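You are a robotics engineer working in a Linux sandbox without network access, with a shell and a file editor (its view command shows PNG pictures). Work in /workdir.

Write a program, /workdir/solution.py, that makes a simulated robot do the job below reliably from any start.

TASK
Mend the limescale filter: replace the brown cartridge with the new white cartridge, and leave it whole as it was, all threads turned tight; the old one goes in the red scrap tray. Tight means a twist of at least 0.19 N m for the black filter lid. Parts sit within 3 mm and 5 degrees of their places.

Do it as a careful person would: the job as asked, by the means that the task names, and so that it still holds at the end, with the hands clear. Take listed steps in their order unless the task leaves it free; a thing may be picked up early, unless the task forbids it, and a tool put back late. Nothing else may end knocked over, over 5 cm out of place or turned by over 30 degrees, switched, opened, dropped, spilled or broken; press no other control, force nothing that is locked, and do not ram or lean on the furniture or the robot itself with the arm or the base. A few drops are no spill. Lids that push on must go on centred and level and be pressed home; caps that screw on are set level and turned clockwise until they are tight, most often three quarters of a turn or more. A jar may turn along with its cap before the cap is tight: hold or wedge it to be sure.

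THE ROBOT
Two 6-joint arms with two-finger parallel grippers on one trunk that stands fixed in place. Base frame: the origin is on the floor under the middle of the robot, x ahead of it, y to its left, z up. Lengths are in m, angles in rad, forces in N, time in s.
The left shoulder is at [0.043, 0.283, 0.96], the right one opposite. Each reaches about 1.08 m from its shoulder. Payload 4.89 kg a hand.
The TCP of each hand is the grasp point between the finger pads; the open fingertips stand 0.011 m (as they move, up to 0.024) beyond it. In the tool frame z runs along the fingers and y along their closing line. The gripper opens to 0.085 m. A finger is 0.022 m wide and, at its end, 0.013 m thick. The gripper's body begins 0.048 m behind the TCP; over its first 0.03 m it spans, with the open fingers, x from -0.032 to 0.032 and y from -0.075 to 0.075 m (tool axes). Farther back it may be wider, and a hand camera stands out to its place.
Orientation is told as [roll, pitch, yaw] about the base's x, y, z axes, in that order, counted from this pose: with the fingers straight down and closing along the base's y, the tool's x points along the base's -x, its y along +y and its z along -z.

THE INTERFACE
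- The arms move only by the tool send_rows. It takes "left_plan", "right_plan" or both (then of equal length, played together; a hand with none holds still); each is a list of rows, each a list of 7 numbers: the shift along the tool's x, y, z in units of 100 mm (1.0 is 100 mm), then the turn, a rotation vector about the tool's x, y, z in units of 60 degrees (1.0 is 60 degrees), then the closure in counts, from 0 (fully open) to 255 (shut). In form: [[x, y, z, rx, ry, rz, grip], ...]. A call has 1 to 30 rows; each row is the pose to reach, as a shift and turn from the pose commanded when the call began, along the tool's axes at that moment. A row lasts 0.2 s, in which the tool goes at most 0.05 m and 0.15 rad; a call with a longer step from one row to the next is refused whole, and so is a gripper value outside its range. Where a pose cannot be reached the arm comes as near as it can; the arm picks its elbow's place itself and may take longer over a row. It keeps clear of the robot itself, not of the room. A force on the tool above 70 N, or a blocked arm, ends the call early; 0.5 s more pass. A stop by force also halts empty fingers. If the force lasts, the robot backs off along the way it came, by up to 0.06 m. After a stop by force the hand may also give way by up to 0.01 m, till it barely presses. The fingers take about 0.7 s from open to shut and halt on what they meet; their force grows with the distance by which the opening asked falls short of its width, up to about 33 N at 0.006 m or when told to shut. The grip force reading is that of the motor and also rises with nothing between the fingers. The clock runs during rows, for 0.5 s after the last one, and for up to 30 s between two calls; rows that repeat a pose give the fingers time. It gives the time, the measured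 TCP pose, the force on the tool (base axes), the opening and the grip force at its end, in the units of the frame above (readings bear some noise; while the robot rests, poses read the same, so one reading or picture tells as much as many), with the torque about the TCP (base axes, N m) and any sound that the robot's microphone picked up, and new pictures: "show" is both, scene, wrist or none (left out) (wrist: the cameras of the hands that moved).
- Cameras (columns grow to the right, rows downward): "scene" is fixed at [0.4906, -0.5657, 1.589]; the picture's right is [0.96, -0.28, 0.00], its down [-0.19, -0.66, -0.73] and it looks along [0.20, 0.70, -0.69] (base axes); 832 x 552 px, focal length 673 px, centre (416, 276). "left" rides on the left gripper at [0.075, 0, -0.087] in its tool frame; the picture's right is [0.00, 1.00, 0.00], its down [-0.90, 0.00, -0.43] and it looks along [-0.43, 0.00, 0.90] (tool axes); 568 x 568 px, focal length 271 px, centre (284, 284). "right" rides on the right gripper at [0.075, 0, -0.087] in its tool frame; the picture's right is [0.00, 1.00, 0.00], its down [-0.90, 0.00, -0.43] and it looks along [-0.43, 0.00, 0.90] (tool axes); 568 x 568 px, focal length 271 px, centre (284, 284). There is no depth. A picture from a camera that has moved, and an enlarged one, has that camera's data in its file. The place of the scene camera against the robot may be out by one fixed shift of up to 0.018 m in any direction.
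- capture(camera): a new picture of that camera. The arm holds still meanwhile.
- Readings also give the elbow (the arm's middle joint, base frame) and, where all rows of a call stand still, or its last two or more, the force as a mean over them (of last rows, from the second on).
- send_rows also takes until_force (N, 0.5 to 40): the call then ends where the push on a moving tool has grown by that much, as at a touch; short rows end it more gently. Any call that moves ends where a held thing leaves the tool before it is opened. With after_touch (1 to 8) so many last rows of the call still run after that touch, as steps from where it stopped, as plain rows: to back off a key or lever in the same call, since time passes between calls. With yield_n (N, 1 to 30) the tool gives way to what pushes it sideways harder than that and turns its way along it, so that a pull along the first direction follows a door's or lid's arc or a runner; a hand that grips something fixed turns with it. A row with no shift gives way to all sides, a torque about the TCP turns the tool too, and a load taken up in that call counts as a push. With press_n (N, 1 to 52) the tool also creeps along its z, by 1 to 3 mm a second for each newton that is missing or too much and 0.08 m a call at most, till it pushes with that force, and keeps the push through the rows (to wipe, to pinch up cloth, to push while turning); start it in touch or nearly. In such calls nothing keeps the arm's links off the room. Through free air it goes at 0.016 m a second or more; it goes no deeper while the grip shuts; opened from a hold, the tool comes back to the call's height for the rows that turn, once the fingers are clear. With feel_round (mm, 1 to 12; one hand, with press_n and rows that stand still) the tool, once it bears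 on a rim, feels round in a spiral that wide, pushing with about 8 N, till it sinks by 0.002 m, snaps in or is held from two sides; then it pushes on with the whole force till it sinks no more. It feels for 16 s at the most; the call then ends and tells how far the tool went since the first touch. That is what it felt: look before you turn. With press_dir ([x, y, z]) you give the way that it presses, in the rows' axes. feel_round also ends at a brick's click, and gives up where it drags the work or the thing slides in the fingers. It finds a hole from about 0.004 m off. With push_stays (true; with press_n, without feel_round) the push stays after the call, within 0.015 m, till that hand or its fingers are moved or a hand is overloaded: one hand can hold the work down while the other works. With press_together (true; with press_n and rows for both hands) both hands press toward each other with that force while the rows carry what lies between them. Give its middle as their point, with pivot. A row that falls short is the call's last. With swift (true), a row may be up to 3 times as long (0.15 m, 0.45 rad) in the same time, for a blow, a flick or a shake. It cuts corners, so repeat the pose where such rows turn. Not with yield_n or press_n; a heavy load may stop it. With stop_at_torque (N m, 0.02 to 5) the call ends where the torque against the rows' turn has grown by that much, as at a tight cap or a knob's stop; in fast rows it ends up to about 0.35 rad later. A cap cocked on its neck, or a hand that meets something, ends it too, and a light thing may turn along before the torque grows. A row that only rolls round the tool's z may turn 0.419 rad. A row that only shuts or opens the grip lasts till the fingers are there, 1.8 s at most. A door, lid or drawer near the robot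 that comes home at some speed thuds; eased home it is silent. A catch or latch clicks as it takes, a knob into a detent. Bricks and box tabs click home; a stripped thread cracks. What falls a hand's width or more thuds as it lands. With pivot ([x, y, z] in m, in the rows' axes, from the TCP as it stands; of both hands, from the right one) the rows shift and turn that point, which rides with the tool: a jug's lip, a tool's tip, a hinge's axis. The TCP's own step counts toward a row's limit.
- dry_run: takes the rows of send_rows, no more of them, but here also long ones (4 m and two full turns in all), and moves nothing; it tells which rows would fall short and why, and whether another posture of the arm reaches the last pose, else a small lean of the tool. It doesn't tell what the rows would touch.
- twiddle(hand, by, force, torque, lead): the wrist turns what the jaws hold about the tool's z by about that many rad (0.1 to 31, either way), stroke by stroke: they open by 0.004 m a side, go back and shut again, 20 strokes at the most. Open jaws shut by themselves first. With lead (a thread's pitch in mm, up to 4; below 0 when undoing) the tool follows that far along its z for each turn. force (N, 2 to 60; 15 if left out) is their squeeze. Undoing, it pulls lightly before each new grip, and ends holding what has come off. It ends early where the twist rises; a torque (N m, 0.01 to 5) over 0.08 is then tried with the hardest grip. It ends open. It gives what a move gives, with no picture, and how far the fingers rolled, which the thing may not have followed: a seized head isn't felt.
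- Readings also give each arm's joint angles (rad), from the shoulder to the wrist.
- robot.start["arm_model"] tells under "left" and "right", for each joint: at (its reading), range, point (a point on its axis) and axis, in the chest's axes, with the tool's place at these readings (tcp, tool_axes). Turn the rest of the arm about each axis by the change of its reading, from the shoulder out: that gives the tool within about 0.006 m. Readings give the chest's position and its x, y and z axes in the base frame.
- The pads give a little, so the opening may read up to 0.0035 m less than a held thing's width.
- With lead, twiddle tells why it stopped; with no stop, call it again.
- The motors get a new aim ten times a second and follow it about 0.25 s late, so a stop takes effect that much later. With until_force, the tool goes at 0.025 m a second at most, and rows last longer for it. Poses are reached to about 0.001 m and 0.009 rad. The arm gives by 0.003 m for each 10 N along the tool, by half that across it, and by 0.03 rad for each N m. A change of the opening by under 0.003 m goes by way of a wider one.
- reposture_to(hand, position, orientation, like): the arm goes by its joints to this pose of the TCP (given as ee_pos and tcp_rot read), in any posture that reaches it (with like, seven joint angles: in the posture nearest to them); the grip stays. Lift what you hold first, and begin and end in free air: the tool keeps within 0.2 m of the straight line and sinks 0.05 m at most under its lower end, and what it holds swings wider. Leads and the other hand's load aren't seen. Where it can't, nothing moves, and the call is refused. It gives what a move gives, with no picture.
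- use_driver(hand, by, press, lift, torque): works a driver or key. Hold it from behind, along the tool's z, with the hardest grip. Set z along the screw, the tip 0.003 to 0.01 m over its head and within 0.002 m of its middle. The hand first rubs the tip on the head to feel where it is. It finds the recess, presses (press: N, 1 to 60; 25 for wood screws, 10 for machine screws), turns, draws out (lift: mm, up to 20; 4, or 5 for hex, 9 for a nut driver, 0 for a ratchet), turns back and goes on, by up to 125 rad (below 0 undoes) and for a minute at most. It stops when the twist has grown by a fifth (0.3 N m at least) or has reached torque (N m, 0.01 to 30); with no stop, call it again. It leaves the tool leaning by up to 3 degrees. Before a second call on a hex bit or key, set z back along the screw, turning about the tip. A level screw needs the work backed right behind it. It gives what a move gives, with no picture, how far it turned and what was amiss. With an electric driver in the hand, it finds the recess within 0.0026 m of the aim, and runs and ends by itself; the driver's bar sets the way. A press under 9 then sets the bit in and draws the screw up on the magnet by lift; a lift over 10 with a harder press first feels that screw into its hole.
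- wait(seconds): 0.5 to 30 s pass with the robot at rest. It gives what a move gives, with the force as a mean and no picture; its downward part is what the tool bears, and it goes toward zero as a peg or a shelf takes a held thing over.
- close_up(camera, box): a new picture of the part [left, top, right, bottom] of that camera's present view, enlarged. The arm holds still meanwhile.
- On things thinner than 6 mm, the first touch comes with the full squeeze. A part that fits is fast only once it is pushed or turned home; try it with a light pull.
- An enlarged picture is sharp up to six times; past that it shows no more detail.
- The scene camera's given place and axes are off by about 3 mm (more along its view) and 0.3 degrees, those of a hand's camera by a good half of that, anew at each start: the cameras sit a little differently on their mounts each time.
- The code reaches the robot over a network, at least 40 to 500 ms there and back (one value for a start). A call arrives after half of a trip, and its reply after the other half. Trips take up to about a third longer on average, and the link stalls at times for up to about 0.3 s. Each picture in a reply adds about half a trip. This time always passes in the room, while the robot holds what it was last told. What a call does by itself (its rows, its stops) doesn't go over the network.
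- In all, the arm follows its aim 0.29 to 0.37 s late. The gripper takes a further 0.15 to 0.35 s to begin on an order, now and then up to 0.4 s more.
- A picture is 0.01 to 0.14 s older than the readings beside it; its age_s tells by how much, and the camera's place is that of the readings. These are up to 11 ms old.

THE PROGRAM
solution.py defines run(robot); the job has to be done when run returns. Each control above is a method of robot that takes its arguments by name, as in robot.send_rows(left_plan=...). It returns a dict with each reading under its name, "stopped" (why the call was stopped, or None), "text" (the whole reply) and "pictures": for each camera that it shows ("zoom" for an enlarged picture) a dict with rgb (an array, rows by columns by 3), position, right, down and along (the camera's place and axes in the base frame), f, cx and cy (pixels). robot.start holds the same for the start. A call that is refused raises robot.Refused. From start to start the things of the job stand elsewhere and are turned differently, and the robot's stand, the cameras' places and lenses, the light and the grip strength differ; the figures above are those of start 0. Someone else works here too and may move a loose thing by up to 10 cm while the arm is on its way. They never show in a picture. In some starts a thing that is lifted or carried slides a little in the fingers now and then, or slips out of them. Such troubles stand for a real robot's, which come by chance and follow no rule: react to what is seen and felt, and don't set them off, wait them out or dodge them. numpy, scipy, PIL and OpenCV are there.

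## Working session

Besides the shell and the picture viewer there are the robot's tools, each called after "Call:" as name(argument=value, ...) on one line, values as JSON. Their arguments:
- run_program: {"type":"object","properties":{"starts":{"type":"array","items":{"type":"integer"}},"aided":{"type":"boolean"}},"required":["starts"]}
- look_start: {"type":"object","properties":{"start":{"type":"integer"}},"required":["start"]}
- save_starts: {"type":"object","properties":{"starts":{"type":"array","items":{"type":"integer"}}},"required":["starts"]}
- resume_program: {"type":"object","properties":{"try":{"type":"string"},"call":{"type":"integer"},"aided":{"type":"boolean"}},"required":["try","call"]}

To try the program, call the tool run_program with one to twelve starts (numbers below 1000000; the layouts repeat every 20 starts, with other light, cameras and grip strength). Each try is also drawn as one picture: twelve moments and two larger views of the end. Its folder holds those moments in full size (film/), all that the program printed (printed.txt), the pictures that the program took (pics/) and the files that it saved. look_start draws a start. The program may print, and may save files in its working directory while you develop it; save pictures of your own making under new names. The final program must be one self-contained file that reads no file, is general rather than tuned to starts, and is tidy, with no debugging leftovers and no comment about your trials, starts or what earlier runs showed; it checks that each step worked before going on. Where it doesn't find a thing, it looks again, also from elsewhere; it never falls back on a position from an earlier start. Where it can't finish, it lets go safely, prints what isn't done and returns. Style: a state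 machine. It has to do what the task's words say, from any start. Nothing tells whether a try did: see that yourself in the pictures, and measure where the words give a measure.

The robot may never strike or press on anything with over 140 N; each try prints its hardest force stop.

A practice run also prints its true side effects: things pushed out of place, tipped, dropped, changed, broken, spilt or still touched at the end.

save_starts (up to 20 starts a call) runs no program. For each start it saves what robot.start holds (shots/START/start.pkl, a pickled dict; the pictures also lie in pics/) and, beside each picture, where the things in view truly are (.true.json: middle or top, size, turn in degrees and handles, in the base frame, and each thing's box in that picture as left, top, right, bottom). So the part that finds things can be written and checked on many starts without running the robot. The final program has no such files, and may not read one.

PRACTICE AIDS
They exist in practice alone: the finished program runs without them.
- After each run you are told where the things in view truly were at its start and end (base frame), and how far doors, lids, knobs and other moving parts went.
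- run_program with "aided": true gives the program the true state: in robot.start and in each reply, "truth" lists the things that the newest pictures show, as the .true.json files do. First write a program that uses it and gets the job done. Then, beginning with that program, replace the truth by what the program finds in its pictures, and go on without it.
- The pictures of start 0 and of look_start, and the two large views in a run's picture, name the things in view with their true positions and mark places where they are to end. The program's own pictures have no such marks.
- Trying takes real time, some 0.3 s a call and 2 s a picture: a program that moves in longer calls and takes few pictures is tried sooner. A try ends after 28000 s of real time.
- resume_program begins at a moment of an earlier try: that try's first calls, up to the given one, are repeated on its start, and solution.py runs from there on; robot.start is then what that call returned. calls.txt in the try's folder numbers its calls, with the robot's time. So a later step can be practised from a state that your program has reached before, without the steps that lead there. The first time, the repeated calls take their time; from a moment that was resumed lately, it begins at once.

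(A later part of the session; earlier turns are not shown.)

Call:
run_program(starts=[1,2,3,4,5,6,7,8,9,10,11,12], aided=true)

```text
start 1: the program ran to its end; ended at 30 s after 14 calls; force stops 0; side effects: none; picture: runs/005_start1/film.png
truly, at the start (base frame, m): limescale filter housing middle [0.8, 0.045, 0.887], turned -77.0 degrees; white cartridge middle [0.793, -0.193, 0.891], turned 9.0 degrees; black filter lid middle [0.8, 0.045, 0.942], turned -77.0 degrees; filter scrap top [0.8, 0.329, 0.844], turned -113.0 degrees; small grey tray middle [0.765, -0.221, 0.846], turned -97.0 degrees
truly, at the end (base frame, m): limescale filter housing middle [0.8, 0.045, 0.887], turned -77.0 degrees; white cartridge middle [0.793, -0.194, 0.891], turned 9.0 degrees; black filter lid middle [0.8, 0.045, 0.942], turned -77.0 degrees; filter scrap top [0.8, 0.329, 0.844], turned -113.0 degrees; small grey tray middle [0.765, -0.221, 0.846], turned -97.0 degrees; limescale filter leaflet middle [1.008, -0.041, 0.973], turned -90.0 degrees; red scrap tray middle [0.8, 0.329, 0.857], turned -113.0 degrees
'lid', [0.8, 0.045, 0.942], -77.0, 0)]
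r go [0.72, -0.42, 1.045] | t 14.5 rt 23 [0.72, -0.421, 1.044] [0.0, 0.0, 0.126] F [-0.5, -0.3, -0.6] M [-0.04, 0.03, 0.01] w 0.0405 20.7 q4,7 [1.356, -0.332] stop None
     T [('housing', [0.8, 0.045, 0.887], -77.0, 0), ('white', [0.72, -0.421, 0.996], 9.0, 0), ('lid', [0.8, 0.045, 0.942], -77.0, 0)]
r go [0.72, -0.15, 1.045] | t 17.1 rt 27 [0.7206, -0.1484, 1.0446] [0.002, 0.002, 0.126] F [-0.2, 0.2, -1.3] M [-0.02, 0.01, 0.02] w 0.0405 20.4 q4,7 [1.155, 0.075] stop None
     T [('housing', [0.8, 0.045, 0.887], -77.0, 0), ('white', [0.72, -0.149, 0.996], 9.0, 0), ('lid', [0.8, 0.045, 0.942], -77.0, 0)]
r go [0.72, -0.42, 1.045] | t 19.6 rt 31 [0.7198, -0.4211, 1.0455] [0.0, 0.002, 0.126] F [0.1, -0.2, -1.6] M [-0.02, 0.02, -0.01] w 0.0405 21.1 q4,7 [1.354, -0.332] stop None
     T [('housing', [0.8, 0.045, 0.887], -77.0, 0), ('white', [0.72, -0.422, 0.997], 9.0, 0), ('lid', [0.8, 0.045, 0.942], -77.0, 0)]
r go [0.793, -0.193, 1.045] | t 22.0 rt 35 [0.793, -0.1938, 1.0449] [0.002, 0.0, 0.126] F [0.6, -0.7, 0.0] M [0.02, -0.02, 0.0] w 0.0405 21.2 q4,7 [0.92, -0.002] stop None
     T [('housing', [0.8, 0.045, 0.887], -77.0, 0), ('white', [0.793, -0.194, 0.997], 9.0, 0), ('lid', [0.8, 0.045, 0.942], -77.0, 0)]
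r go [0.793, -0.193, 0.96] | t 23.8 rt 38 [0.7927, -0.1931, 0.9593] [0.0, 0.002, 0.126] F [-0.6, 0.0, -1.1] M [-0.01, 0.02, -0.03] w 0.0405 20.5 q4,7 [1.091, -0.002] stop None
     T [('housing', [0.8, 0.045, 0.887], -77.0, 0), ('white', [0.792, -0.193, 0.911], 9.0, 0), ('lid', [0.8, 0.045, 0.942], -77.0, 0)]
r go [0.793, -0.193, 0.93] | t 26.0 rt 41 [0.793, -0.1931, 0.9398] [0.0, 0.0, 0.126] F [-0.3, -1.0, -0.2] M [0.0, -0.04, -0.03] w 0.0405 21.2 q4,7 [1.122, 0.0] stop stopped in row 8 (right hand): the force on the tool changed by as much as was asked; the commanded pose now lies on the row's line, as far along as the tool got
     T [('housing', [0.8, 0.045, 0.887], -77.0, 0), ('white', [0.793, -0.193, 0.892], 9.0, 0), ('lid', [0.8, 0.045, 0.942], -77.0, 0)]
r grip 0 | t 27.7 rt 43 [0.7932, -0.1937, 0.9398] [0.002, 0.0, 0.126] F [-0.02, -0.08, 0.0] M [-0.01, -0.01, 0.01] w 0.0851 0.0 q4,7 [1.122, -0.002] stop None
r go [0.793, -0.193, 1.05] | t 29.5 rt 46 [0.7929, -0.1926, 1.0497] [0.002, 0.0, 0.126] F [0.2, -0.5, 0.1] M [0.0, 0.0, 0.0] w 0.0851 0.1 q4,7 [0.906, 0.0] stop None
     T [('housing', [0.8, 0.045, 0.887], -77.0, 0), ('white', [0.793, -0.194, 0.891], 9.0, 0), ('lid', [0.8, 0.045, 0.942], -77.0, 0)]

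start 2: the program ran to its end; ended at 33 s after 14 calls; force stops 0; side effects: none; picture: runs/005_start2/film.png
truly, at the start (base frame, m): limescale filter housing middle [0.813, -0.061, 0.887], turned -110.0 degrees; white cartridge middle [0.733, -0.365, 0.891], turned -32.0 degrees; black filter lid middle [0.813, -0.061, 0.942], turned -110.0 degrees; filter scrap top [0.793, 0.176, 0.844], turned -85.0 degrees; small grey tray middle [0.787, -0.358, 0.846], turned -101.0 degrees; red scrap tray middle [0.793, 0.176, 0.857], turned -85.0 degrees
truly, at the end (base frame, m): limescale filter housing middle [0.813, -0.061, 0.887], turned -110.0 degrees; white cartridge middle [0.734, -0.365, 0.891], turned -32.0 degrees; black filter lid middle [0.813, -0.061, 0.942], turned -110.0 degrees; filter scrap top [0.793, 0.176, 0.844], turned -85.0 degrees; small grey tray middle [0.787, -0.358, 0.846], turned -101.0 degrees; red scrap tray middle [0.793, 0.176, 0.857], turned -85.0 degrees; limescale filter leaflet middle [1.056, -0.175, 0.973], turned -82.0 degrees
445] [0.004, 0.002, -0.115] F [-0.1, -0.4, -0.3] M [-0.02, 0.02, 0.02] w 0.0406 28.0 q4,7 [1.365, -0.094] stop None
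     T [('housing', [0.813, -0.061, 0.887], -110.0, 0), ('white', [0.718, -0.422, 0.995], -32.0, 0), ('lid', [0.813, -0.061, 0.942], -110.0, 0)]
r go [0.72, -0.15, 1.045] | t 19.0 rt 29 [0.7203, -0.1494, 1.0454] [0.004, 0.002, -0.115] F [-1.0, -0.6, -0.2] M [0.01, -0.02, -0.03] w 0.0406 27.4 q4,7 [1.159, 0.314] stop None
     T [('housing', [0.813, -0.061, 0.887], -110.0, 0), ('white', [0.721, -0.15, 0.996], -32.0, 0), ('lid', [0.813, -0.061, 0.942], -110.0, 0)]
r go [0.72, -0.42, 1.045] | t 22.0 rt 34 [0.7204, -0.4211, 1.0462] [0.004, 0.002, -0.115] F [0.0, 1.1, -0.4] M [-0.01, 0.04, -0.01] w 0.0406 27.9 q4,7 [1.351, -0.093] stop None
     T [('housing', [0.813, -0.061, 0.887], -110.0, 0), ('white', [0.721, -0.421, 0.996], -32.0, 0), ('lid', [0.813, -0.061, 0.942], -110.0, 0)]
r go [0.733, -0.365, 1.045] | t 24.0 rt 38 [0.7344, -0.3652, 1.0449] [0.004, 0.002, -0.115] F [0.0, -0.2, -0.5] M [0.0, -0.03, 0.01] w 0.0406 28.1 q4,7 [1.297, -0.005] stop None
     T [('housing', [0.813, -0.061, 0.887], -110.0, 0), ('white', [0.735, -0.365, 0.995], -32.0, 0), ('lid', [0.813, -0.061, 0.942], -110.0, 0)]
r go [0.733, -0.365, 0.96] | t 26.2 rt 41 [0.7335, -0.3658, 0.9598] [0.004, 0.0, -0.115] F [0.2, -0.4, -0.4] M [-0.01, -0.03, 0.0] w 0.0406 28.2 q4,7 [1.449, -0.005] stop None
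     T [('housing', [0.813, -0.061, 0.887], -110.0, 0), ('white', [0.734, -0.366, 0.91], -32.0, 0), ('lid', [0.813, -0.061, 0.942], -110.0, 0)]
r go [0.733, -0.365, 0.93] | t 28.9 rt 45 [0.7337, -0.3645, 0.9415] [0.004, 0.0, -0.115] F [-0.4, -0.3, 0.1] M [0.04, 0.01, 0.01] w 0.0406 28.2 q4,7 [1.475, -0.003] stop stopped in row 8 (right hand): the force on the tool changed by as much as was asked; the commanded pose now lies on the row's line, as far along as the tool got
     T [('housing', [0.813, -0.061, 0.887], -110.0, 0), ('white', [0.734, -0.365, 0.892], -32.0, 0), ('lid', [0.813, -0.061, 0.942], -110.0, 0)]
r grip 0 | t 31.1 rt 48 [0.7336, -0.3645, 0.9415] [0.006, 0.0, -0.115] F [0.02, 0.08, 0.0] M [-0.03, 0.0, -0.04] w 0.0852 0.1 q4,7 [1.475, -0.003] stop None
r go [0.733, -0.365, 1.05] | t 33.1 rt 51 [0.7324, -0.3649, 1.05] [0.006, 0.0, -0.115] F [0.0, -0.8, -0.9] M [-0.01, 0.0, -0.01] w 0.0852 0.0 q4,7 [1.295, -0.005] stop None
     T [('housing', [0.813, -0.061, 0.887], -110.0, 0), ('white', [0.734, -0.365, 0.891], -32.0, 0), ('lid', [0.813, -0.061, 0.942], -110.0, 0)]

start 3: the program ran to its end; ended at 30 s after 14 calls; force stops 0; side effects: none; picture: runs/005_start3/film.png
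truly, at the start (base frame, m): limescale filter housing middle [0.779, -0.057, 0.887], turned -69.0 degrees; white cartridge middle [0.799, -0.31, 0.891], turned -114.0 degrees; black filter lid middle [0.779, -0.057, 0.942], turned -69.0 degrees; filter scrap top [0.767, 0.205, 0.844], turned -111.0 degrees; small grey tray middle [0.767, -0.317, 0.846], turned -125.0 degrees; red scrap tray middle [0.767, 0.205, 0.857], turned -111.0 degrees
truly, at the end (base frame, m): limescale filter housing middle [0.779, -0.057, 0.887], turned -69.0 degrees; white cartridge middle [0.799, -0.31, 0.891], turned -114.0 degrees; black filter lid middle [0.779, -0.057, 0.942], turned -69.0 degrees; filter scrap top [0.767, 0.205, 0.844], turned -111.0 degrees; small grey tray middle [0.767, -0.317, 0.846], turned -125.0 degrees; limescale filter leaflet middle [1.018, -0.086, 0.973], turned -86.0 degrees; red scrap tray middle [0.767, 0.205, 0.857], turned -111.0 degrees; lid middle [1.14, -0.52, 0.946], turned -90.0 degrees; soda crystals tub middle [1.14, -0.52, 0.894], turned -90.0 degrees
[-0.01, 0.0, 0.02] w 0.0404 20.8 q4,7 [1.356, -0.171] stop None
     T [('housing', [0.779, -0.057, 0.887], -69.0, 0), ('white', [0.72, -0.419, 0.996], -114.0, 1), ('lid', [0.779, -0.057, 0.942], -69.0, 0)]
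r go [0.72, -0.15, 1.045] | t 17.3 rt 27 [0.7187, -0.1506, 1.0456] [0.0, 0.002, -0.033] F [-0.1, 0.1, 0.1] M [-0.02, 0.06, -0.01] w 0.0404 20.4 q4,7 [1.162, 0.23] stop None
     T [('housing', [0.779, -0.057, 0.887], -69.0, 0), ('white', [0.719, -0.15, 0.998], -114.0, 1), ('lid', [0.779, -0.057, 0.942], -69.0, 0)]
r go [0.72, -0.42, 1.045] | t 19.9 rt 31 [0.7203, -0.4204, 1.045] [0.0, 0.002, -0.033] F [-0.6, -0.1, 0.1] M [-0.02, 0.02, -0.01] w 0.0404 21.4 q4,7 [1.353, -0.173] stop None
     T [('housing', [0.779, -0.057, 0.887], -69.0, 0), ('white', [0.721, -0.42, 0.997], -114.0, 1), ('lid', [0.779, -0.057, 0.942], -69.0, 0)]
r go [0.799, -0.31, 1.045] | t 22.1 rt 34 [0.798, -0.3091, 1.0459] [0.0, 0.002, -0.033] F [-0.1, -0.1, 0.7] M [0.01, 0.01, -0.01] w 0.0404 20.6 q4,7 [1.012, 0.002] stop None
     T [('housing', [0.779, -0.057, 0.887], -69.0, 0), ('white', [0.798, -0.309, 0.998], -114.0, 1), ('lid', [0.779, -0.057, 0.942], -69.0, 0), ('lid', [1.14, -0.52, 0.946], -90.0, 0)]
r go [0.799, -0.31, 0.96] | t 23.9 rt 38 [0.7981, -0.3101, 0.9594] [0.0, 0.004, -0.033] F [0.5, 0.1, -0.8] M [-0.01, -0.02, 0.0] w 0.0404 20.5 q4,7 [1.18, 0.0] stop None
     T [('housing', [0.779, -0.057, 0.887], -69.0, 0), ('white', [0.798, -0.31, 0.911], -114.0, 1), ('lid', [0.779, -0.057, 0.942], -69.0, 0)]
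r go [0.799, -0.31, 0.93] | t 26.2 rt 41 [0.7988, -0.3105, 0.9395] [0.0, 0.002, -0.033] F [0.0, -0.8, 0.6] M [-0.03, -0.02, 0.01] w 0.0404 20.8 q4,7 [1.208, 0.0] stop stopped in row 8 (right hand): the force on the tool changed by as much as was asked; the commanded pose now lies on the row's line, as far along as the tool got
     T [('housing', [0.779, -0.057, 0.887], -69.0, 0), ('white', [0.799, -0.31, 0.892], -114.0, 0), ('lid', [0.779, -0.057, 0.942], -69.0, 0)]
r grip 0 | t 27.8 rt 44 [0.7987, -0.3104, 0.9393] [-0.002, 0.002, -0.033] F [0.06, -0.16, 0.07] M [0.02, 0.01, 0.01] w 0.0854 0.0 q4,7 [1.208, 0.0] stop None
r go [0.799, -0.31, 1.05] | t 29.6 rt 47 [0.7984, -0.3107, 1.0509] [-0.002, 0.002, -0.033] F [-0.1, 0.6, -0.6] M [0.01, 0.04, 0.03] w 0.0854 0.2 q4,7 [1.002, 0.0] stop None
     T [('housing', [0.779, -0.057, 0.887], -69.0, 0), ('white', [0.799, -0.31, 0.891], -114.0, 0), ('lid', [0.779, -0.057, 0.942], -69.0, 0), ('lid', [1.14, -0.52, 0.946], -90.0, 0)]

start 4: the program ran to its end; ended at 29 s after 12 calls; force stops 0; side effects: none; picture: runs/005_start4/film.png
truly, at the start (base frame, m): limescale filter housing middle [0.873, -0.103, 0.887], turned -70.0 degrees; white cartridge middle [0.8, -0.461, 0.891], turned -133.0 degrees; black filter lid middle [0.873, -0.103, 0.942], turned -70.0 degrees; filter scrap top [0.827, 0.121, 0.844], turned -99.0 degrees; red scrap tray middle [0.827, 0.121, 0.857], turned -99.0 degrees
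truly, at the end (base frame, m): limescale filter housing middle [0.873, -0.103, 0.887], turned -70.0 degrees; white cartridge middle [0.781, -0.424, 0.865], turned -130.0 degrees; black filter lid middle [0.873, -0.103, 0.942], turned -70.0 degrees; filter scrap top [0.827, 0.121, 0.844], turned -99.0 degrees; red scrap tray middle [0.827, 0.121, 0.857], turned -99.0 degrees; small grey tray middle [0.786, -0.426, 0.846], turned -92.0 degrees
.0, 0), ('lid', [0.873, -0.103, 0.942], -70.0, 0), ('lid', [1.19, -0.57, 0.946], -90.0, 0)]
r go [0.8, -0.461, 0.9405] | t 8.9 rt 11 [0.7988, -0.4608, 0.9414] [0.002, 0.0, -0.237] F [0.1, -0.4, 0.2] M [0.02, 0.01, -0.01] w 0.085 0.0 q4,7 [1.234, 0.0] stop None
     T [('housing', [0.873, -0.103, 0.887], -70.0, 0), ('white', [0.8, -0.461, 0.891], -133.0, 0), ('lid', [0.873, -0.103, 0.942], -70.0, 0), ('lid', [1.19, -0.57, 0.946], -90.0, 0)]
r grip 255 | t 11.9 rt 14 [0.7988, -0.4608, 0.9416] [0.002, 0.0, -0.237] F [-0.1, -0.09, 1.18] M [0.02, -0.01, 0.0] w 0.0403 24.4 q4,7 [1.236, 0.0] stop None
r go [0.8, -0.461, 1.045] | t 13.8 rt 17 [0.8019, -0.464, 1.0474] [0.002, 0.0, -0.237] F [0.0, 0.6, -0.6] M [-0.02, 0.02, -0.05] w 0.0403 25.1 q4,7 [1.026, -0.003] stop None
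     T [('housing', [0.873, -0.103, 0.887], -70.0, 0), ('white', [0.802, -0.464, 0.997], -133.0, 0), ('lid', [0.873, -0.103, 0.942], -70.0, 0), ('lid', [1.19, -0.57, 0.946], -90.0, 0)]
r go [0.72, -0.42, 1.045] | t 15.8 rt 20 [0.7199, -0.42, 1.044] [0.002, 0.0, -0.237] F [-0.2, 0.3, -1.6] M [-0.02, -0.01, 0.01] w 0.0403 24.8 q4,7 [1.358, 0.033] stop None
     T [('housing', [0.873, -0.103, 0.887], -70.0, 0), ('white', [0.721, -0.42, 0.994], -133.0, 0), ('lid', [0.873, -0.103, 0.942], -70.0, 0)]
r go [0.72, -0.15, 1.045] | t 18.6 rt 26 [0.7214, -0.1504, 1.0441] [0.002, 0.0, -0.237] F [0.1, 0.3, -0.1] M [0.02, 0.0, 0.02] w 0.0403 24.5 q4,7 [1.157, 0.435] stop None
     T [('housing', [0.873, -0.103, 0.887], -70.0, 0), ('white', [0.722, -0.151, 0.994], -133.0, 0), ('lid', [0.873, -0.103, 0.942], -70.0, 0)]
r go [0.72, -0.42, 1.045] | t 21.6 rt 31 [0.7201, -0.4204, 1.0466] [0.0, 0.003, -0.237] F [0.9, -0.1, -0.3] M [0.01, 0.05, -0.02] w 0.0 20.1 q4,7 [1.349, 0.031] stop stopped in row 9 (right hand): the held thing left the tool; the commanded pose is now the measured one
     > heard: thud
     T [('housing', [0.873, -0.103, 0.887], -70.0, 0), ('white', [0.781, -0.424, 0.865], -130.0, 90), ('lid', [0.873, -0.103, 0.942], -70.0, 0)]
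r grip 0 | t 26.0 rt 36 [0.7201, -0.4204, 1.0467] [0.0, 0.003, -0.237] F [0.13, -0.03, 0.0] M [-0.03, 0.0, -0.01] w 0.0852 0.0 q4,7 [1.349, 0.031] stop None
r go [0.62, -0.24, 1.17] | t 28.4 rt 40 [0.6206, -0.242, 1.1709] [0.002, -0.197, -0.004] F [-0.4, 0.5, 0.3] M [0.0, -0.01, -0.01] w 0.0852 0.1 q4,7 [1.471, 0.086] stop None
     T [('housing', [0.873, -0.103, 0.887], -70.0, 0), ('white', [0.781, -0.424, 0.865], -130.0, 90), ('lid', [0.873, -0.103, 0.942], -70.0, 0)]

start 5: the program ran to its end; ended at 30 s after 14 calls; force stops 0; side effects: none; picture: runs/005_start5/film.png
truly, at the start (base frame, m): limescale filter housing middle [0.807, -0.045, 0.887], turned -88.0 degrees; white cartridge middle [0.733, -0.292, 0.891], turned 128.0 degrees; black filter lid middle [0.807, -0.045, 0.942], turned -88.0 degrees; filter scrap top [0.792, 0.283, 0.844], turned -110.0 degrees; small grey tray middle [0.768, -0.264, 0.846], turned -87.0 degrees; red scrap tray middle [0.792, 0.283, 0.857], turned -110.0 degrees
truly, at the end (base frame, m): limescale filter housing middle [0.807, -0.045, 0.887], turned -88.0 degrees; white cartridge middle [0.734, -0.291, 0.891], turned 132.0 degrees; black filter lid middle [0.807, -0.045, 0.942], turned -88.0 degrees; filter scrap top [0.792, 0.283, 0.844], turned -110.0 degrees; small grey tray middle [0.768, -0.264, 0.846], turned -87.0 degrees; red scrap tray middle [0.792, 0.283, 0.857], turned -110.0 degrees; limescale filter leaflet middle [1.044, -0.004, 0.973], turned -82.0 degrees
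.7208, -0.4205, 1.0445] [0.0, -0.002, -0.007] F [0.1, -0.1, -0.7] M [-0.01, 0.02, 0.03] w 0.0406 35.9 q4,7 [1.354, -0.197] stop None
     T [('housing', [0.807, -0.045, 0.887], -88.0, 0), ('white', [0.722, -0.42, 0.995], 128.0, 0), ('lid', [0.807, -0.045, 0.942], -88.0, 0)]
r go [0.72, -0.15, 1.045] | t 17.1 rt 27 [0.7211, -0.1503, 1.046] [0.0, -0.002, -0.007] F [0.7, 0.6, 0.2] M [0.0, 0.03, 0.01] w 0.0404 34.9 q4,7 [1.155, 0.206] stop None
     T [('housing', [0.807, -0.045, 0.887], -88.0, 0), ('white', [0.722, -0.15, 0.997], 132.0, 0), ('lid', [0.807, -0.045, 0.942], -88.0, 0)]
r go [0.72, -0.42, 1.045] | t 19.8 rt 32 [0.7207, -0.4202, 1.047] [0.0, -0.002, -0.007] F [-0.1, 0.6, -0.8] M [-0.04, -0.03, -0.01] w 0.0404 35.7 q4,7 [1.351, -0.197] stop None
     T [('housing', [0.807, -0.045, 0.887], -88.0, 0), ('white', [0.722, -0.42, 0.998], 132.0, 0), ('lid', [0.807, -0.045, 0.942], -88.0, 0)]
r go [0.733, -0.292, 1.045] | t 21.9 rt 36 [0.7328, -0.2926, 1.0457] [0.0, -0.002, -0.007] F [-0.3, -0.1, -0.2] M [0.0, 0.01, 0.02] w 0.0404 34.9 q4,7 [1.269, -0.003] stop None
     T [('housing', [0.807, -0.045, 0.887], -88.0, 0), ('white', [0.734, -0.293, 0.997], 132.0, 0), ('lid', [0.807, -0.045, 0.942], -88.0, 0)]
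r go [0.733, -0.292, 0.96] | t 23.7 rt 40 [0.7332, -0.2927, 0.9607] [0.0, -0.002, -0.007] F [0.3, -0.4, -0.6] M [-0.01, 0.01, -0.04] w 0.0404 35.2 q4,7 [1.415, -0.003] stop None
     T [('housing', [0.807, -0.045, 0.887], -88.0, 0), ('white', [0.734, -0.293, 0.912], 132.0, 0), ('lid', [0.807, -0.045, 0.942], -88.0, 0)]
r go [0.733, -0.292, 0.93] | t 26.1 rt 44 [0.7331, -0.2915, 0.9407] [0.0, -0.002, -0.007] F [0.2, -0.3, 0.3] M [0.04, -0.03, -0.01] w 0.0404 34.9 q4,7 [1.445, -0.002] stop stopped in row 8 (right hand): the force on the tool changed by as much as was asked; the commanded pose now lies on the row's line, as far along as the tool got
     T [('housing', [0.807, -0.045, 0.887], -88.0, 0), ('white', [0.734, -0.292, 0.892], 132.0, 0), ('lid', [0.807, -0.045, 0.942], -88.0, 0)]
r grip 0 | t 27.9 rt 46 [0.7331, -0.2916, 0.9407] [0.0, -0.002, -0.007] F [0.02, -0.03, 0.1] M [-0.03, 0.02, 0.03] w 0.0851 0.0 q4,7 [1.445, -0.002] stop None
r go [0.733, -0.292, 1.05] | t 29.7 rt 48 [0.7332, -0.2911, 1.0483] [0.0, -0.002, -0.007] F [0.3, -0.1, -0.5] M [0.02, 0.01, 0.0] w 0.0851 0.1 q4,7 [1.262, -0.002] stop None
     T [('housing', [0.807, -0.045, 0.887], -88.0, 0), ('white', [0.734, -0.291, 0.891], 132.0, 0), ('lid', [0.807, -0.045, 0.942], -88.0, 0)]

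start 6: the program ran to its end; ended at 29 s after 14 calls; force stops 0; side effects: none; picture: runs/005_start6/film.png
truly, at the start (base frame, m): limescale filter housing middle [0.751, -0.005, 0.887], turned -141.0 degrees; white cartridge middle [0.746, -0.239, 0.891], turned -52.0 degrees; black filter lid middle [0.751, -0.005, 0.942], turned -141.0 degrees; filter scrap top [0.744, 0.278, 0.844], turned -97.0 degrees; small grey tray middle [0.752, -0.279, 0.846], turned -76.0 degrees; red scrap tray middle [0.744, 0.278, 0.857], turned -97.0 degrees
truly, at the end (base frame, m): limescale filter housing middle [0.751, -0.005, 0.887], turned -141.0 degrees; white cartridge middle [0.746, -0.238, 0.891], turned -57.0 degrees; black filter lid middle [0.751, -0.005, 0.942], turned -141.0 degrees; filter scrap top [0.744, 0.278, 0.844], turned -97.0 degrees; small grey tray middle [0.752, -0.279, 0.846], turned -76.0 degrees; red scrap tray middle [0.744, 0.278, 0.857], turned -97.0 degrees; limescale filter leaflet middle [1.021, -0.008, 0.973], turned -92.0 degrees
0.02, 0.0] w 0.041 32.3 q4,7 [1.356, -0.271] stop None
     T [('housing', [0.751, -0.005, 0.887], -141.0, 0), ('white', [0.72, -0.42, 0.994], -52.0, 0), ('lid', [0.751, -0.005, 0.942], -141.0, 0), ('lid', [1.14, -0.47, 0.946], -90.0, 0)]
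r go [0.72, -0.15, 1.045] | t 16.8 rt 23 [0.7208, -0.1495, 1.0451] [0.0, 0.0, 0.066] F [0.4, -0.8, -0.8] M [0.02, 0.01, 0.03] w 0.0404 32.9 q4,7 [1.155, 0.134] stop None
     T [('housing', [0.751, -0.005, 0.887], -141.0, 0), ('white', [0.72, -0.149, 0.995], -55.0, 0), ('lid', [0.751, -0.005, 0.942], -141.0, 0)]
r go [0.72, -0.42, 1.045] | t 19.4 rt 29 [0.7195, -0.4208, 1.0452] [-0.002, 0.0, 0.064] F [-0.4, -0.2, -0.6] M [0.02, 0.0, 0.02] w 0.0404 32.5 q4,7 [1.36, -0.271] stop None
     T [('housing', [0.751, -0.005, 0.887], -141.0, 0), ('white', [0.719, -0.421, 0.995], -57.0, 1), ('lid', [0.751, -0.005, 0.942], -141.0, 0), ('lid', [1.14, -0.47, 0.946], -90.0, 0)]
r go [0.746, -0.239, 1.045] | t 21.6 rt 34 [0.747, -0.2383, 1.0457] [0.0, 0.0, 0.064] F [0.5, -0.4, -0.5] M [-0.01, 0.03, -0.04] w 0.0404 32.3 q4,7 [1.169, 0.003] stop None
     T [('housing', [0.751, -0.005, 0.887], -141.0, 0), ('white', [0.747, -0.238, 0.996], -57.0, 1), ('lid', [0.751, -0.005, 0.942], -141.0, 0)]
r go [0.746, -0.239, 0.96] | t 23.4 rt 37 [0.7464, -0.2376, 0.9599] [0.0, 0.0, 0.066] F [0.4, 0.1, -0.9] M [-0.01, -0.02, 0.01] w 0.0404 32.7 q4,7 [1.325, 0.005] stop None
     T [('housing', [0.751, -0.005, 0.887], -141.0, 0), ('white', [0.747, -0.238, 0.91], -57.0, 1), ('lid', [0.751, -0.005, 0.942], -141.0, 0)]
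r go [0.746, -0.239, 0.93] | t 25.5 rt 42 [0.7459, -0.2381, 0.9417] [-0.002, -0.001, 0.066] F [0.0, 0.4, 0.8] M [-0.03, 0.02, 0.03] w 0.0404 32.1 q4,7 [1.354, 0.003] stop stopped in row 7 (right hand): the force on the tool changed by as much as was asked; the commanded pose now lies on the row's line, as far along as the tool got
     T [('housing', [0.751, -0.005, 0.887], -141.0, 0), ('white', [0.746, -0.238, 0.892], -57.0, 1), ('lid', [0.751, -0.005, 0.942], -141.0, 0)]
r grip 0 | t 27.3 rt 44 [0.7458, -0.2381, 0.9417] [-0.002, 0.0, 0.066] F [0.08, 0.01, -0.07] M [-0.01, 0.02, -0.01] w 0.0845 0.0 q4,7 [1.354, 0.003] stop None
r go [0.746, -0.239, 1.05] | t 29.0 rt 47 [0.7469, -0.2396, 1.0514] [-0.002, 0.0, 0.066] F [0.7, 1.0, 0.2] M [0.02, 0.03, -0.01] w 0.0845 0.0 q4,7 [1.157, 0.002] stop None
     T [('housing', [0.751, -0.005, 0.887], -141.0, 0), ('white', [0.746, -0.238, 0.891], -57.0, 0), ('lid', [0.751, -0.005, 0.942], -141.0, 0)]

start 7: the program ran to its end; ended at 30 s after 14 calls; force stops 0; side effects: none; picture: runs/005_start7/film.png
truly, at the start (base frame, m): limescale filter housing middle [0.745, 0.019, 0.887], turned -129.0 degrees; white cartridge middle [0.812, -0.224, 0.891], turned 149.0 degrees; black filter lid middle [0.745, 0.019, 0.942], turned -129.0 degrees; filter scrap top [0.719, 0.242, 0.844], turned -94.0 degrees; red scrap tray middle [0.719, 0.242, 0.857], turned -94.0 degrees; small grey tray middle [0.764, -0.247, 0.846], turned -65.0 degrees
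truly, at the end (base frame, m): limescale filter housing middle [0.745, 0.019, 0.887], turned -129.0 degrees; white cartridge middle [0.812, -0.224, 0.891], turned 153.0 degrees; black filter lid middle [0.745, 0.019, 0.942], turned -129.0 degrees; filter scrap top [0.719, 0.242, 0.844], turned -94.0 degrees; small grey tray middle [0.764, -0.247, 0.846], turned -65.0 degrees; red scrap tray middle [0.719, 0.242, 0.857], turned -94.0 degrees; limescale filter leaflet middle [1.007, 0.054, 0.973], turned -85.0 degrees; lid middle [1.14, -0.42, 0.946], turned -90.0 degrees; soda crystals tub middle [1.14, -0.42, 0.894], turned -90.0 degrees; tongs middle [1.036, -0.56, 0.855], turned 0.0 degrees
, 153.0, 0), ('lid', [0.745, 0.019, 0.942], -129.0, 0), ('lid', [1.14, -0.42, 0.946], -90.0, 0)]
r go [0.72, -0.15, 1.045] | t 17.6 rt 28 [0.7202, -0.1502, 1.0447] [0.0, 0.0, 0.079] F [0.4, 0.5, -0.7] M [-0.03, 0.02, 0.0] w 0.0404 22.2 q4,7 [1.161, 0.122] stop None
     T [('housing', [0.745, 0.019, 0.887], -129.0, 0), ('white', [0.72, -0.15, 0.995], 153.0, 0), ('lid', [0.745, 0.019, 0.942], -129.0, 0)]
r go [0.72, -0.42, 1.045] | t 20.2 rt 33 [0.7208, -0.4199, 1.0426] [0.0, 0.0, 0.077] F [-0.7, 0.3, -0.3] M [0.0, -0.07, 0.0] w 0.0404 22.9 q4,7 [1.36, -0.281] stop None
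     T [('housing', [0.745, 0.019, 0.887], -129.0, 0), ('white', [0.72, -0.42, 0.993], 153.0, 0), ('lid', [0.745, 0.019, 0.942], -129.0, 0), ('lid', [1.14, -0.42, 0.946], -90.0, 0)]
r go [0.812, -0.224, 1.045] | t 22.9 rt 37 [0.8123, -0.2241, 1.045] [0.0, 0.0, 0.079] F [0.5, 0.8, -0.2] M [0.04, 0.0, -0.03] w 0.0404 22.4 q4,7 [0.866, 0.003] stop None
     T [('housing', [0.745, 0.019, 0.887], -129.0, 0), ('white', [0.812, -0.224, 0.995], 153.0, 0), ('lid', [0.745, 0.019, 0.942], -129.0, 0), ('lid', [1.14, -0.42, 0.946], -90.0, 0)]
r go [0.812, -0.224, 0.96] | t 24.7 rt 40 [0.8119, -0.2243, 0.9591] [0.0, -0.002, 0.077] F [1.0, 0.0, -0.3] M [0.04, -0.01, -0.02] w 0.0404 22.5 q4,7 [1.049, 0.003] stop None
     T [('housing', [0.745, 0.019, 0.887], -129.0, 0), ('white', [0.811, -0.225, 0.909], 153.0, 0), ('lid', [0.745, 0.019, 0.942], -129.0, 0), ('lid', [1.14, -0.42, 0.946], -90.0, 0)]
r go [0.812, -0.224, 0.93] | t 26.8 rt 44 [0.8124, -0.2238, 0.9415] [0.0, -0.002, 0.077] F [0.0, -0.3, 1.6] M [0.01, -0.03, -0.01] w 0.0404 23.0 q4,7 [1.073, 0.003] stop stopped in row 7 (right hand): the force on the tool changed by as much as was asked; the commanded pose now lies on the row's line, as far along as the tool got
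     T [('housing', [0.745, 0.019, 0.887], -129.0, 0), ('white', [0.812, -0.224, 0.892], 153.0, 0), ('lid', [0.745, 0.019, 0.942], -129.0, 0), ('lid', [1.14, -0.42, 0.946], -90.0, 0)]
r grip 0 | t 28.6 rt 47 [0.812, -0.2243, 0.9414] [0.0, -0.002, 0.077] F [-0.09, -0.13, 0.05] M [0.02, 0.0, 0.01] w 0.0852 0.0 q4,7 [1.077, 0.003] stop None
r go [0.812, -0.224, 1.05] | t 30.4 rt 50 [0.8118, -0.2245, 1.0491] [0.0, -0.002, 0.077] F [-0.1, -0.9, 0.4] M [-0.02, 0.05, 0.0] w 0.0852 0.0 q4,7 [0.862, 0.003] stop None
     T [('housing', [0.745, 0.019, 0.887], -129.0, 0), ('white', [0.812, -0.224, 0.891], 153.0, 0), ('lid', [0.745, 0.019, 0.942], -129.0, 0), ('lid', [1.14, -0.42, 0.946], -90.0, 0)]

start 8: the program ran to its end; ended at 29 s after 14 calls; force stops 0; side effects: none; picture: runs/005_start8/film.png
truly, at the start (base frame, m): limescale filter housing middle [0.833, -0.037, 0.887], turned -65.0 degrees; white cartridge middle [0.687, -0.148, 0.887], turned 74.0 degrees; black filter lid middle [0.833, -0.037, 0.942], turned -65.0 degrees; filter scrap top [0.784, 0.237, 0.844], turned -95.0 degrees; red scrap tray middle [0.784, 0.237, 0.857], turned -95.0 degrees
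truly, at the end (base frame, m): limescale filter housing middle [0.833, -0.037, 0.887], turned -65.0 degrees; white cartridge middle [0.688, -0.147, 0.887], turned 75.0 degrees; black filter lid middle [0.833, -0.037, 0.942], turned -65.0 degrees; filter scrap top [0.784, 0.237, 0.844], turned -95.0 degrees; small grey tray middle [0.827, -0.316, 0.846], turned -80.0 degrees; red scrap tray middle [0.784, 0.237, 0.857], turned -95.0 degrees; limescale filter leaflet middle [1.071, -0.191, 0.973], turned -93.0 degrees
2 rt 24 [0.7194, -0.4189, 1.0434] [-0.004, 0.0, 0.209] F [-1.0, 1.1, -0.4] M [-0.02, 0.0, -0.03] w 0.0404 22.7 q4,7 [1.361, -0.41] stop None
     T [('housing', [0.833, -0.037, 0.887], -65.0, 0), ('white', [0.721, -0.419, 0.993], 74.0, 0), ('lid', [0.833, -0.037, 0.942], -65.0, 0)]
r go [0.72, -0.15, 1.045] | t 16.7 rt 28 [0.7193, -0.1506, 1.0425] [-0.002, 0.0, 0.209] F [-0.3, -0.4, -0.7] M [0.0, 0.01, 0.01] w 0.0404 22.7 q4,7 [1.168, -0.01] stop None
     T [('housing', [0.833, -0.037, 0.887], -65.0, 0), ('white', [0.721, -0.15, 0.992], 74.0, 0), ('lid', [0.833, -0.037, 0.942], -65.0, 0)]
r go [0.72, -0.42, 1.045] | t 19.2 rt 32 [0.7189, -0.422, 1.0437] [-0.002, 0.0, 0.209] F [-1.3, 0.7, -0.2] M [0.03, -0.02, -0.02] w 0.0404 23.0 q4,7 [1.363, -0.415] stop None
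     T [('housing', [0.833, -0.037, 0.887], -65.0, 0), ('white', [0.72, -0.422, 0.989], 75.0, 0), ('lid', [0.833, -0.037, 0.942], -65.0, 0)]
r go [0.687, -0.148, 1.045] | t 21.9 rt 37 [0.6883, -0.1486, 1.0449] [-0.002, 0.0, 0.209] F [-0.4, -0.6, 1.1] M [0.02, 0.01, 0.0] w 0.0404 22.8 q4,7 [1.271, 0.002] stop None
     T [('housing', [0.833, -0.037, 0.887], -65.0, 0), ('white', [0.689, -0.149, 0.99], 75.0, 0), ('lid', [0.833, -0.037, 0.942], -65.0, 0)]
r go [0.687, -0.148, 0.96] | t 23.6 rt 40 [0.6869, -0.1471, 0.959] [-0.002, 0.0, 0.209] F [-1.2, 0.3, -0.7] M [-0.02, -0.01, 0.0] w 0.0404 22.7 q4,7 [1.422, 0.005] stop None
     T [('housing', [0.833, -0.037, 0.887], -65.0, 0), ('white', [0.688, -0.147, 0.904], 75.0, 0), ('lid', [0.833, -0.037, 0.942], -65.0, 0)]
r go [0.687, -0.148, 0.93] | t 25.6 rt 44 [0.6872, -0.1472, 0.9426] [-0.002, -0.002, 0.209] F [-0.3, -0.6, 0.4] M [-0.01, -0.02, -0.02] w 0.0404 22.9 q4,7 [1.445, 0.005] stop stopped in row 7 (right hand): the force on the tool changed by as much as was asked; the commanded pose now lies on the row's line, as far along as the tool got
     T [('housing', [0.833, -0.037, 0.887], -65.0, 0), ('white', [0.688, -0.147, 0.888], 75.0, 0), ('lid', [0.833, -0.037, 0.942], -65.0, 0)]
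r grip 0 | t 27.3 rt 46 [0.6872, -0.1472, 0.9426] [-0.002, -0.002, 0.209] F [0.11, -0.03, 0.04] M [-0.03, 0.01, 0.0] w 0.0851 0.0 q4,7 [1.445, 0.005] stop None
r go [0.687, -0.148, 1.05] | t 28.9 rt 49 [0.6861, -0.148, 1.0514] [-0.002, -0.002, 0.209] F [0.0, 0.3, -0.9] M [-0.01, 0.01, 0.02] w 0.0851 0.0 q4,7 [1.264, 0.003] stop None
     T [('housing', [0.833, -0.037, 0.887], -65.0, 0), ('white', [0.688, -0.147, 0.887], 75.0, 0), ('lid', [0.833, -0.037, 0.942], -65.0, 0)]

start 9: the program ran to its end; ended at 26 s after 14 calls; force stops 0; side effects: none; picture: runs/005_start9/film.png
truly, at the start (base frame, m): limescale filter housing middle [0.799, -0.012, 0.887], turned -76.0 degrees; white cartridge middle [0.717, -0.317, 0.891], turned -168.0 degrees; black filter lid middle [0.799, -0.012, 0.942], turned -76.0 degrees; filter scrap top [0.752, 0.275, 0.844], turned -63.0 degrees; red scrap tray middle [0.752, 0.275, 0.857], turned -63.0 degrees; small grey tray middle [0.742, -0.285, 0.846], turned -76.0 degrees
truly, at the end (base frame, m): limescale filter housing middle [0.799, -0.012, 0.887], turned -76.0 degrees; white cartridge middle [0.717, -0.317, 0.891], turned -174.0 degrees; black filter lid middle [0.799, -0.012, 0.942], turned -76.0 degrees; filter scrap top [0.752, 0.275, 0.844], turned -63.0 degrees; small grey tray middle [0.742, -0.285, 0.846], turned -76.0 degrees; red scrap tray middle [0.752, 0.275, 0.857], turned -63.0 degrees; limescale filter leaflet middle [1.026, -0.044, 0.973], turned -88.0 degrees
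9] stop None
     T [('housing', [0.799, -0.012, 0.887], -76.0, 0), ('white', [0.722, -0.421, 0.997], -168.0, 0), ('lid', [0.799, -0.012, 0.942], -76.0, 0), ('lid', [1.14, -0.47, 0.946], -90.0, 0)]
r go [0.72, -0.15, 1.045] | t 15.0 rt 22 [0.7196, -0.1492, 1.0452] [0.0, -0.002, -0.045] F [0.0, 1.0, -0.6] M [-0.01, 0.0, 0.0] w 0.0405 30.9 q4,7 [1.162, 0.246] stop None
     T [('housing', [0.799, -0.012, 0.887], -76.0, 0), ('white', [0.719, -0.149, 0.996], -172.0, 1), ('lid', [0.799, -0.012, 0.942], -76.0, 0)]
r go [0.72, -0.42, 1.045] | t 17.6 rt 28 [0.7197, -0.4212, 1.0451] [-0.002, -0.002, -0.045] F [-0.1, 0.0, 0.0] M [-0.01, 0.03, -0.02] w 0.0405 30.4 q4,7 [1.36, -0.161] stop None
     T [('housing', [0.799, -0.012, 0.887], -76.0, 0), ('white', [0.72, -0.421, 0.99], -173.0, 0), ('lid', [0.799, -0.012, 0.942], -76.0, 0), ('lid', [1.14, -0.47, 0.946], -90.0, 0)]
r go [0.717, -0.317, 1.045] | t 19.4 rt 32 [0.7185, -0.3163, 1.0454] [0.0, -0.002, -0.045] F [0.5, -0.5, 0.2] M [0.02, -0.02, 0.0] w 0.0405 31.0 q4,7 [1.333, 0.0] stop None
     T [('housing', [0.799, -0.012, 0.887], -76.0, 0), ('white', [0.719, -0.316, 0.99], -173.0, 0), ('lid', [0.799, -0.012, 0.942], -76.0, 0)]
r go [0.717, -0.317, 0.96] | t 21.1 rt 36 [0.7175, -0.3156, 0.9596] [0.0, -0.002, -0.045] F [-0.2, -0.5, -1.5] M [0.02, 0.0, 0.0] w 0.0405 31.0 q4,7 [1.485, 0.0] stop None
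     T [('housing', [0.799, -0.012, 0.887], -76.0, 0), ('white', [0.718, -0.316, 0.902], -174.0, 1), ('lid', [0.799, -0.012, 0.942], -76.0, 0)]
r go [0.717, -0.317, 0.93] | t 22.7 rt 40 [0.7173, -0.3163, 0.9498] [0.0, -0.003, -0.045] F [0.2, -0.6, 0.8] M [0.02, -0.03, -0.01] w 0.0405 31.1 q4,7 [1.501, -0.002] stop stopped in row 5 (right hand): the force on the tool changed by as much as was asked; the commanded pose now lies on the row's line, as far along as the tool got
     T [('housing', [0.799, -0.012, 0.887], -76.0, 0), ('white', [0.717, -0.317, 0.892], -174.0, 0), ('lid', [0.799, -0.012, 0.942], -76.0, 0), ('lid', [1.14, -0.47, 0.946], -90.0, 0)]
r grip 0 | t 24.2 rt 41 [0.7172, -0.3163, 0.9498] [0.0, -0.003, -0.045] F [-0.09, -0.18, 0.06] M [0.01, 0.0, 0.02] w 0.0851 0.1 q4,7 [1.503, -0.002] stop None
r go [0.717, -0.317, 1.05] | t 25.9 rt 45 [0.7179, -0.3171, 1.051] [0.0, -0.003, -0.045] F [-0.8, -0.3, 0.3] M [0.0, 0.0, 0.0] w 0.0851 0.0 q4,7 [1.326, -0.002] stop None
     T [('housing', [0.799, -0.012, 0.887], -76.0, 0), ('white', [0.717, -0.317, 0.891], -174.0, 0), ('lid', [0.799, -0.012, 0.942], -76.0, 0)]

start 10: the program ran to its end; ended at 33 s after 14 calls; force stops 0; side effects: none; picture: runs/005_start10/film.png
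truly, at the start (base frame, m): limescale filter housing middle [0.79, -0.07, 0.887], turned -74.0 degrees; white cartridge middle [0.745, -0.42, 0.891], turned 125.0 degrees; black filter lid middle [0.79, -0.07, 0.942], turned -74.0 degrees; filter scrap top [0.736, 0.188, 0.844], turned -107.0 degrees; small grey tray middle [0.768, -0.37, 0.846], turned -97.0 degrees
truly, at the end (base frame, m): limescale filter housing middle [0.79, -0.07, 0.887], turned -74.0 degrees; white cartridge middle [0.745, -0.419, 0.891], turned 125.0 degrees; black filter lid middle [0.79, -0.07, 0.942], turned -74.0 degrees; filter scrap top [0.736, 0.188, 0.844], turned -107.0 degrees; small grey tray middle [0.768, -0.37, 0.846], turned -97.0 degrees; red scrap tray middle [0.736, 0.188, 0.857], turned -107.0 degrees; tongs middle [1.036, -0.66, 0.855], turned 0.0 degrees; lid middle [1.14, -0.52, 0.946], turned -90.0 degrees; soda crystals tub middle [1.14, -0.52, 0.894], turned -90.0 degrees
2, -0.42, 0.995], 125.0, 1), ('lid', [0.79, -0.07, 0.942], -74.0, 0), ('lid', [1.14, -0.52, 0.946], -90.0, 0)]
r go [0.72, -0.15, 1.045] | t 19.2 rt 29 [0.7199, -0.1491, 1.0454] [0.003, 0.002, -0.197] F [0.4, -0.8, 0.2] M [0.0, 0.02, 0.01] w 0.0406 41.2 q4,7 [1.157, 0.396] stop None
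     T [('housing', [0.79, -0.07, 0.887], -74.0, 0), ('white', [0.72, -0.149, 0.995], 125.0, 1), ('lid', [0.79, -0.07, 0.942], -74.0, 0)]
r go [0.72, -0.42, 1.045] | t 22.1 rt 34 [0.7201, -0.4193, 1.0441] [0.002, 0.002, -0.197] F [0.1, 0.7, -0.4] M [0.0, 0.04, -0.02] w 0.0406 40.9 q4,7 [1.356, -0.007] stop None
     T [('housing', [0.79, -0.07, 0.887], -74.0, 0), ('white', [0.72, -0.419, 0.994], 125.0, 1), ('lid', [0.79, -0.07, 0.942], -74.0, 0), ('lid', [1.14, -0.52, 0.946], -90.0, 0)]
r go [0.745, -0.42, 1.045] | t 23.9 rt 38 [0.7448, -0.42, 1.0445] [0.003, 0.002, -0.197] F [0.1, -0.6, -1.4] M [-0.01, 0.01, 0.01] w 0.0406 41.1 q4,7 [1.267, 0.0] stop None
     T [('housing', [0.79, -0.07, 0.887], -74.0, 0), ('white', [0.745, -0.42, 0.994], 125.0, 1), ('lid', [0.79, -0.07, 0.942], -74.0, 0), ('lid', [1.14, -0.52, 0.946], -90.0, 0)]
r go [0.745, -0.42, 0.96] | t 25.9 rt 42 [0.744, -0.4212, 0.9592] [0.002, 0.002, -0.197] F [-0.4, 0.0, -0.7] M [0.0, 0.03, -0.01] w 0.0406 40.7 q4,7 [1.419, -0.003] stop None
     T [('housing', [0.79, -0.07, 0.887], -74.0, 0), ('white', [0.745, -0.421, 0.909], 125.0, 1), ('lid', [0.79, -0.07, 0.942], -74.0, 0), ('lid', [1.14, -0.52, 0.946], -90.0, 0)]
r go [0.745, -0.42, 0.93] | t 28.4 rt 47 [0.7448, -0.4199, 0.9421] [0.002, 0.002, -0.197] F [-0.8, 0.5, 0.1] M [-0.01, 0.01, 0.01] w 0.0406 41.0 q4,7 [1.44, 0.0] stop stopped in row 7 (right hand): the force on the tool changed by as much as was asked; the commanded pose now lies on the row's line, as far along as the tool got
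     T [('housing', [0.79, -0.07, 0.887], -74.0, 0), ('white', [0.745, -0.42, 0.892], 125.0, 1), ('lid', [0.79, -0.07, 0.942], -74.0, 0), ('lid', [1.14, -0.52, 0.946], -90.0, 0)]
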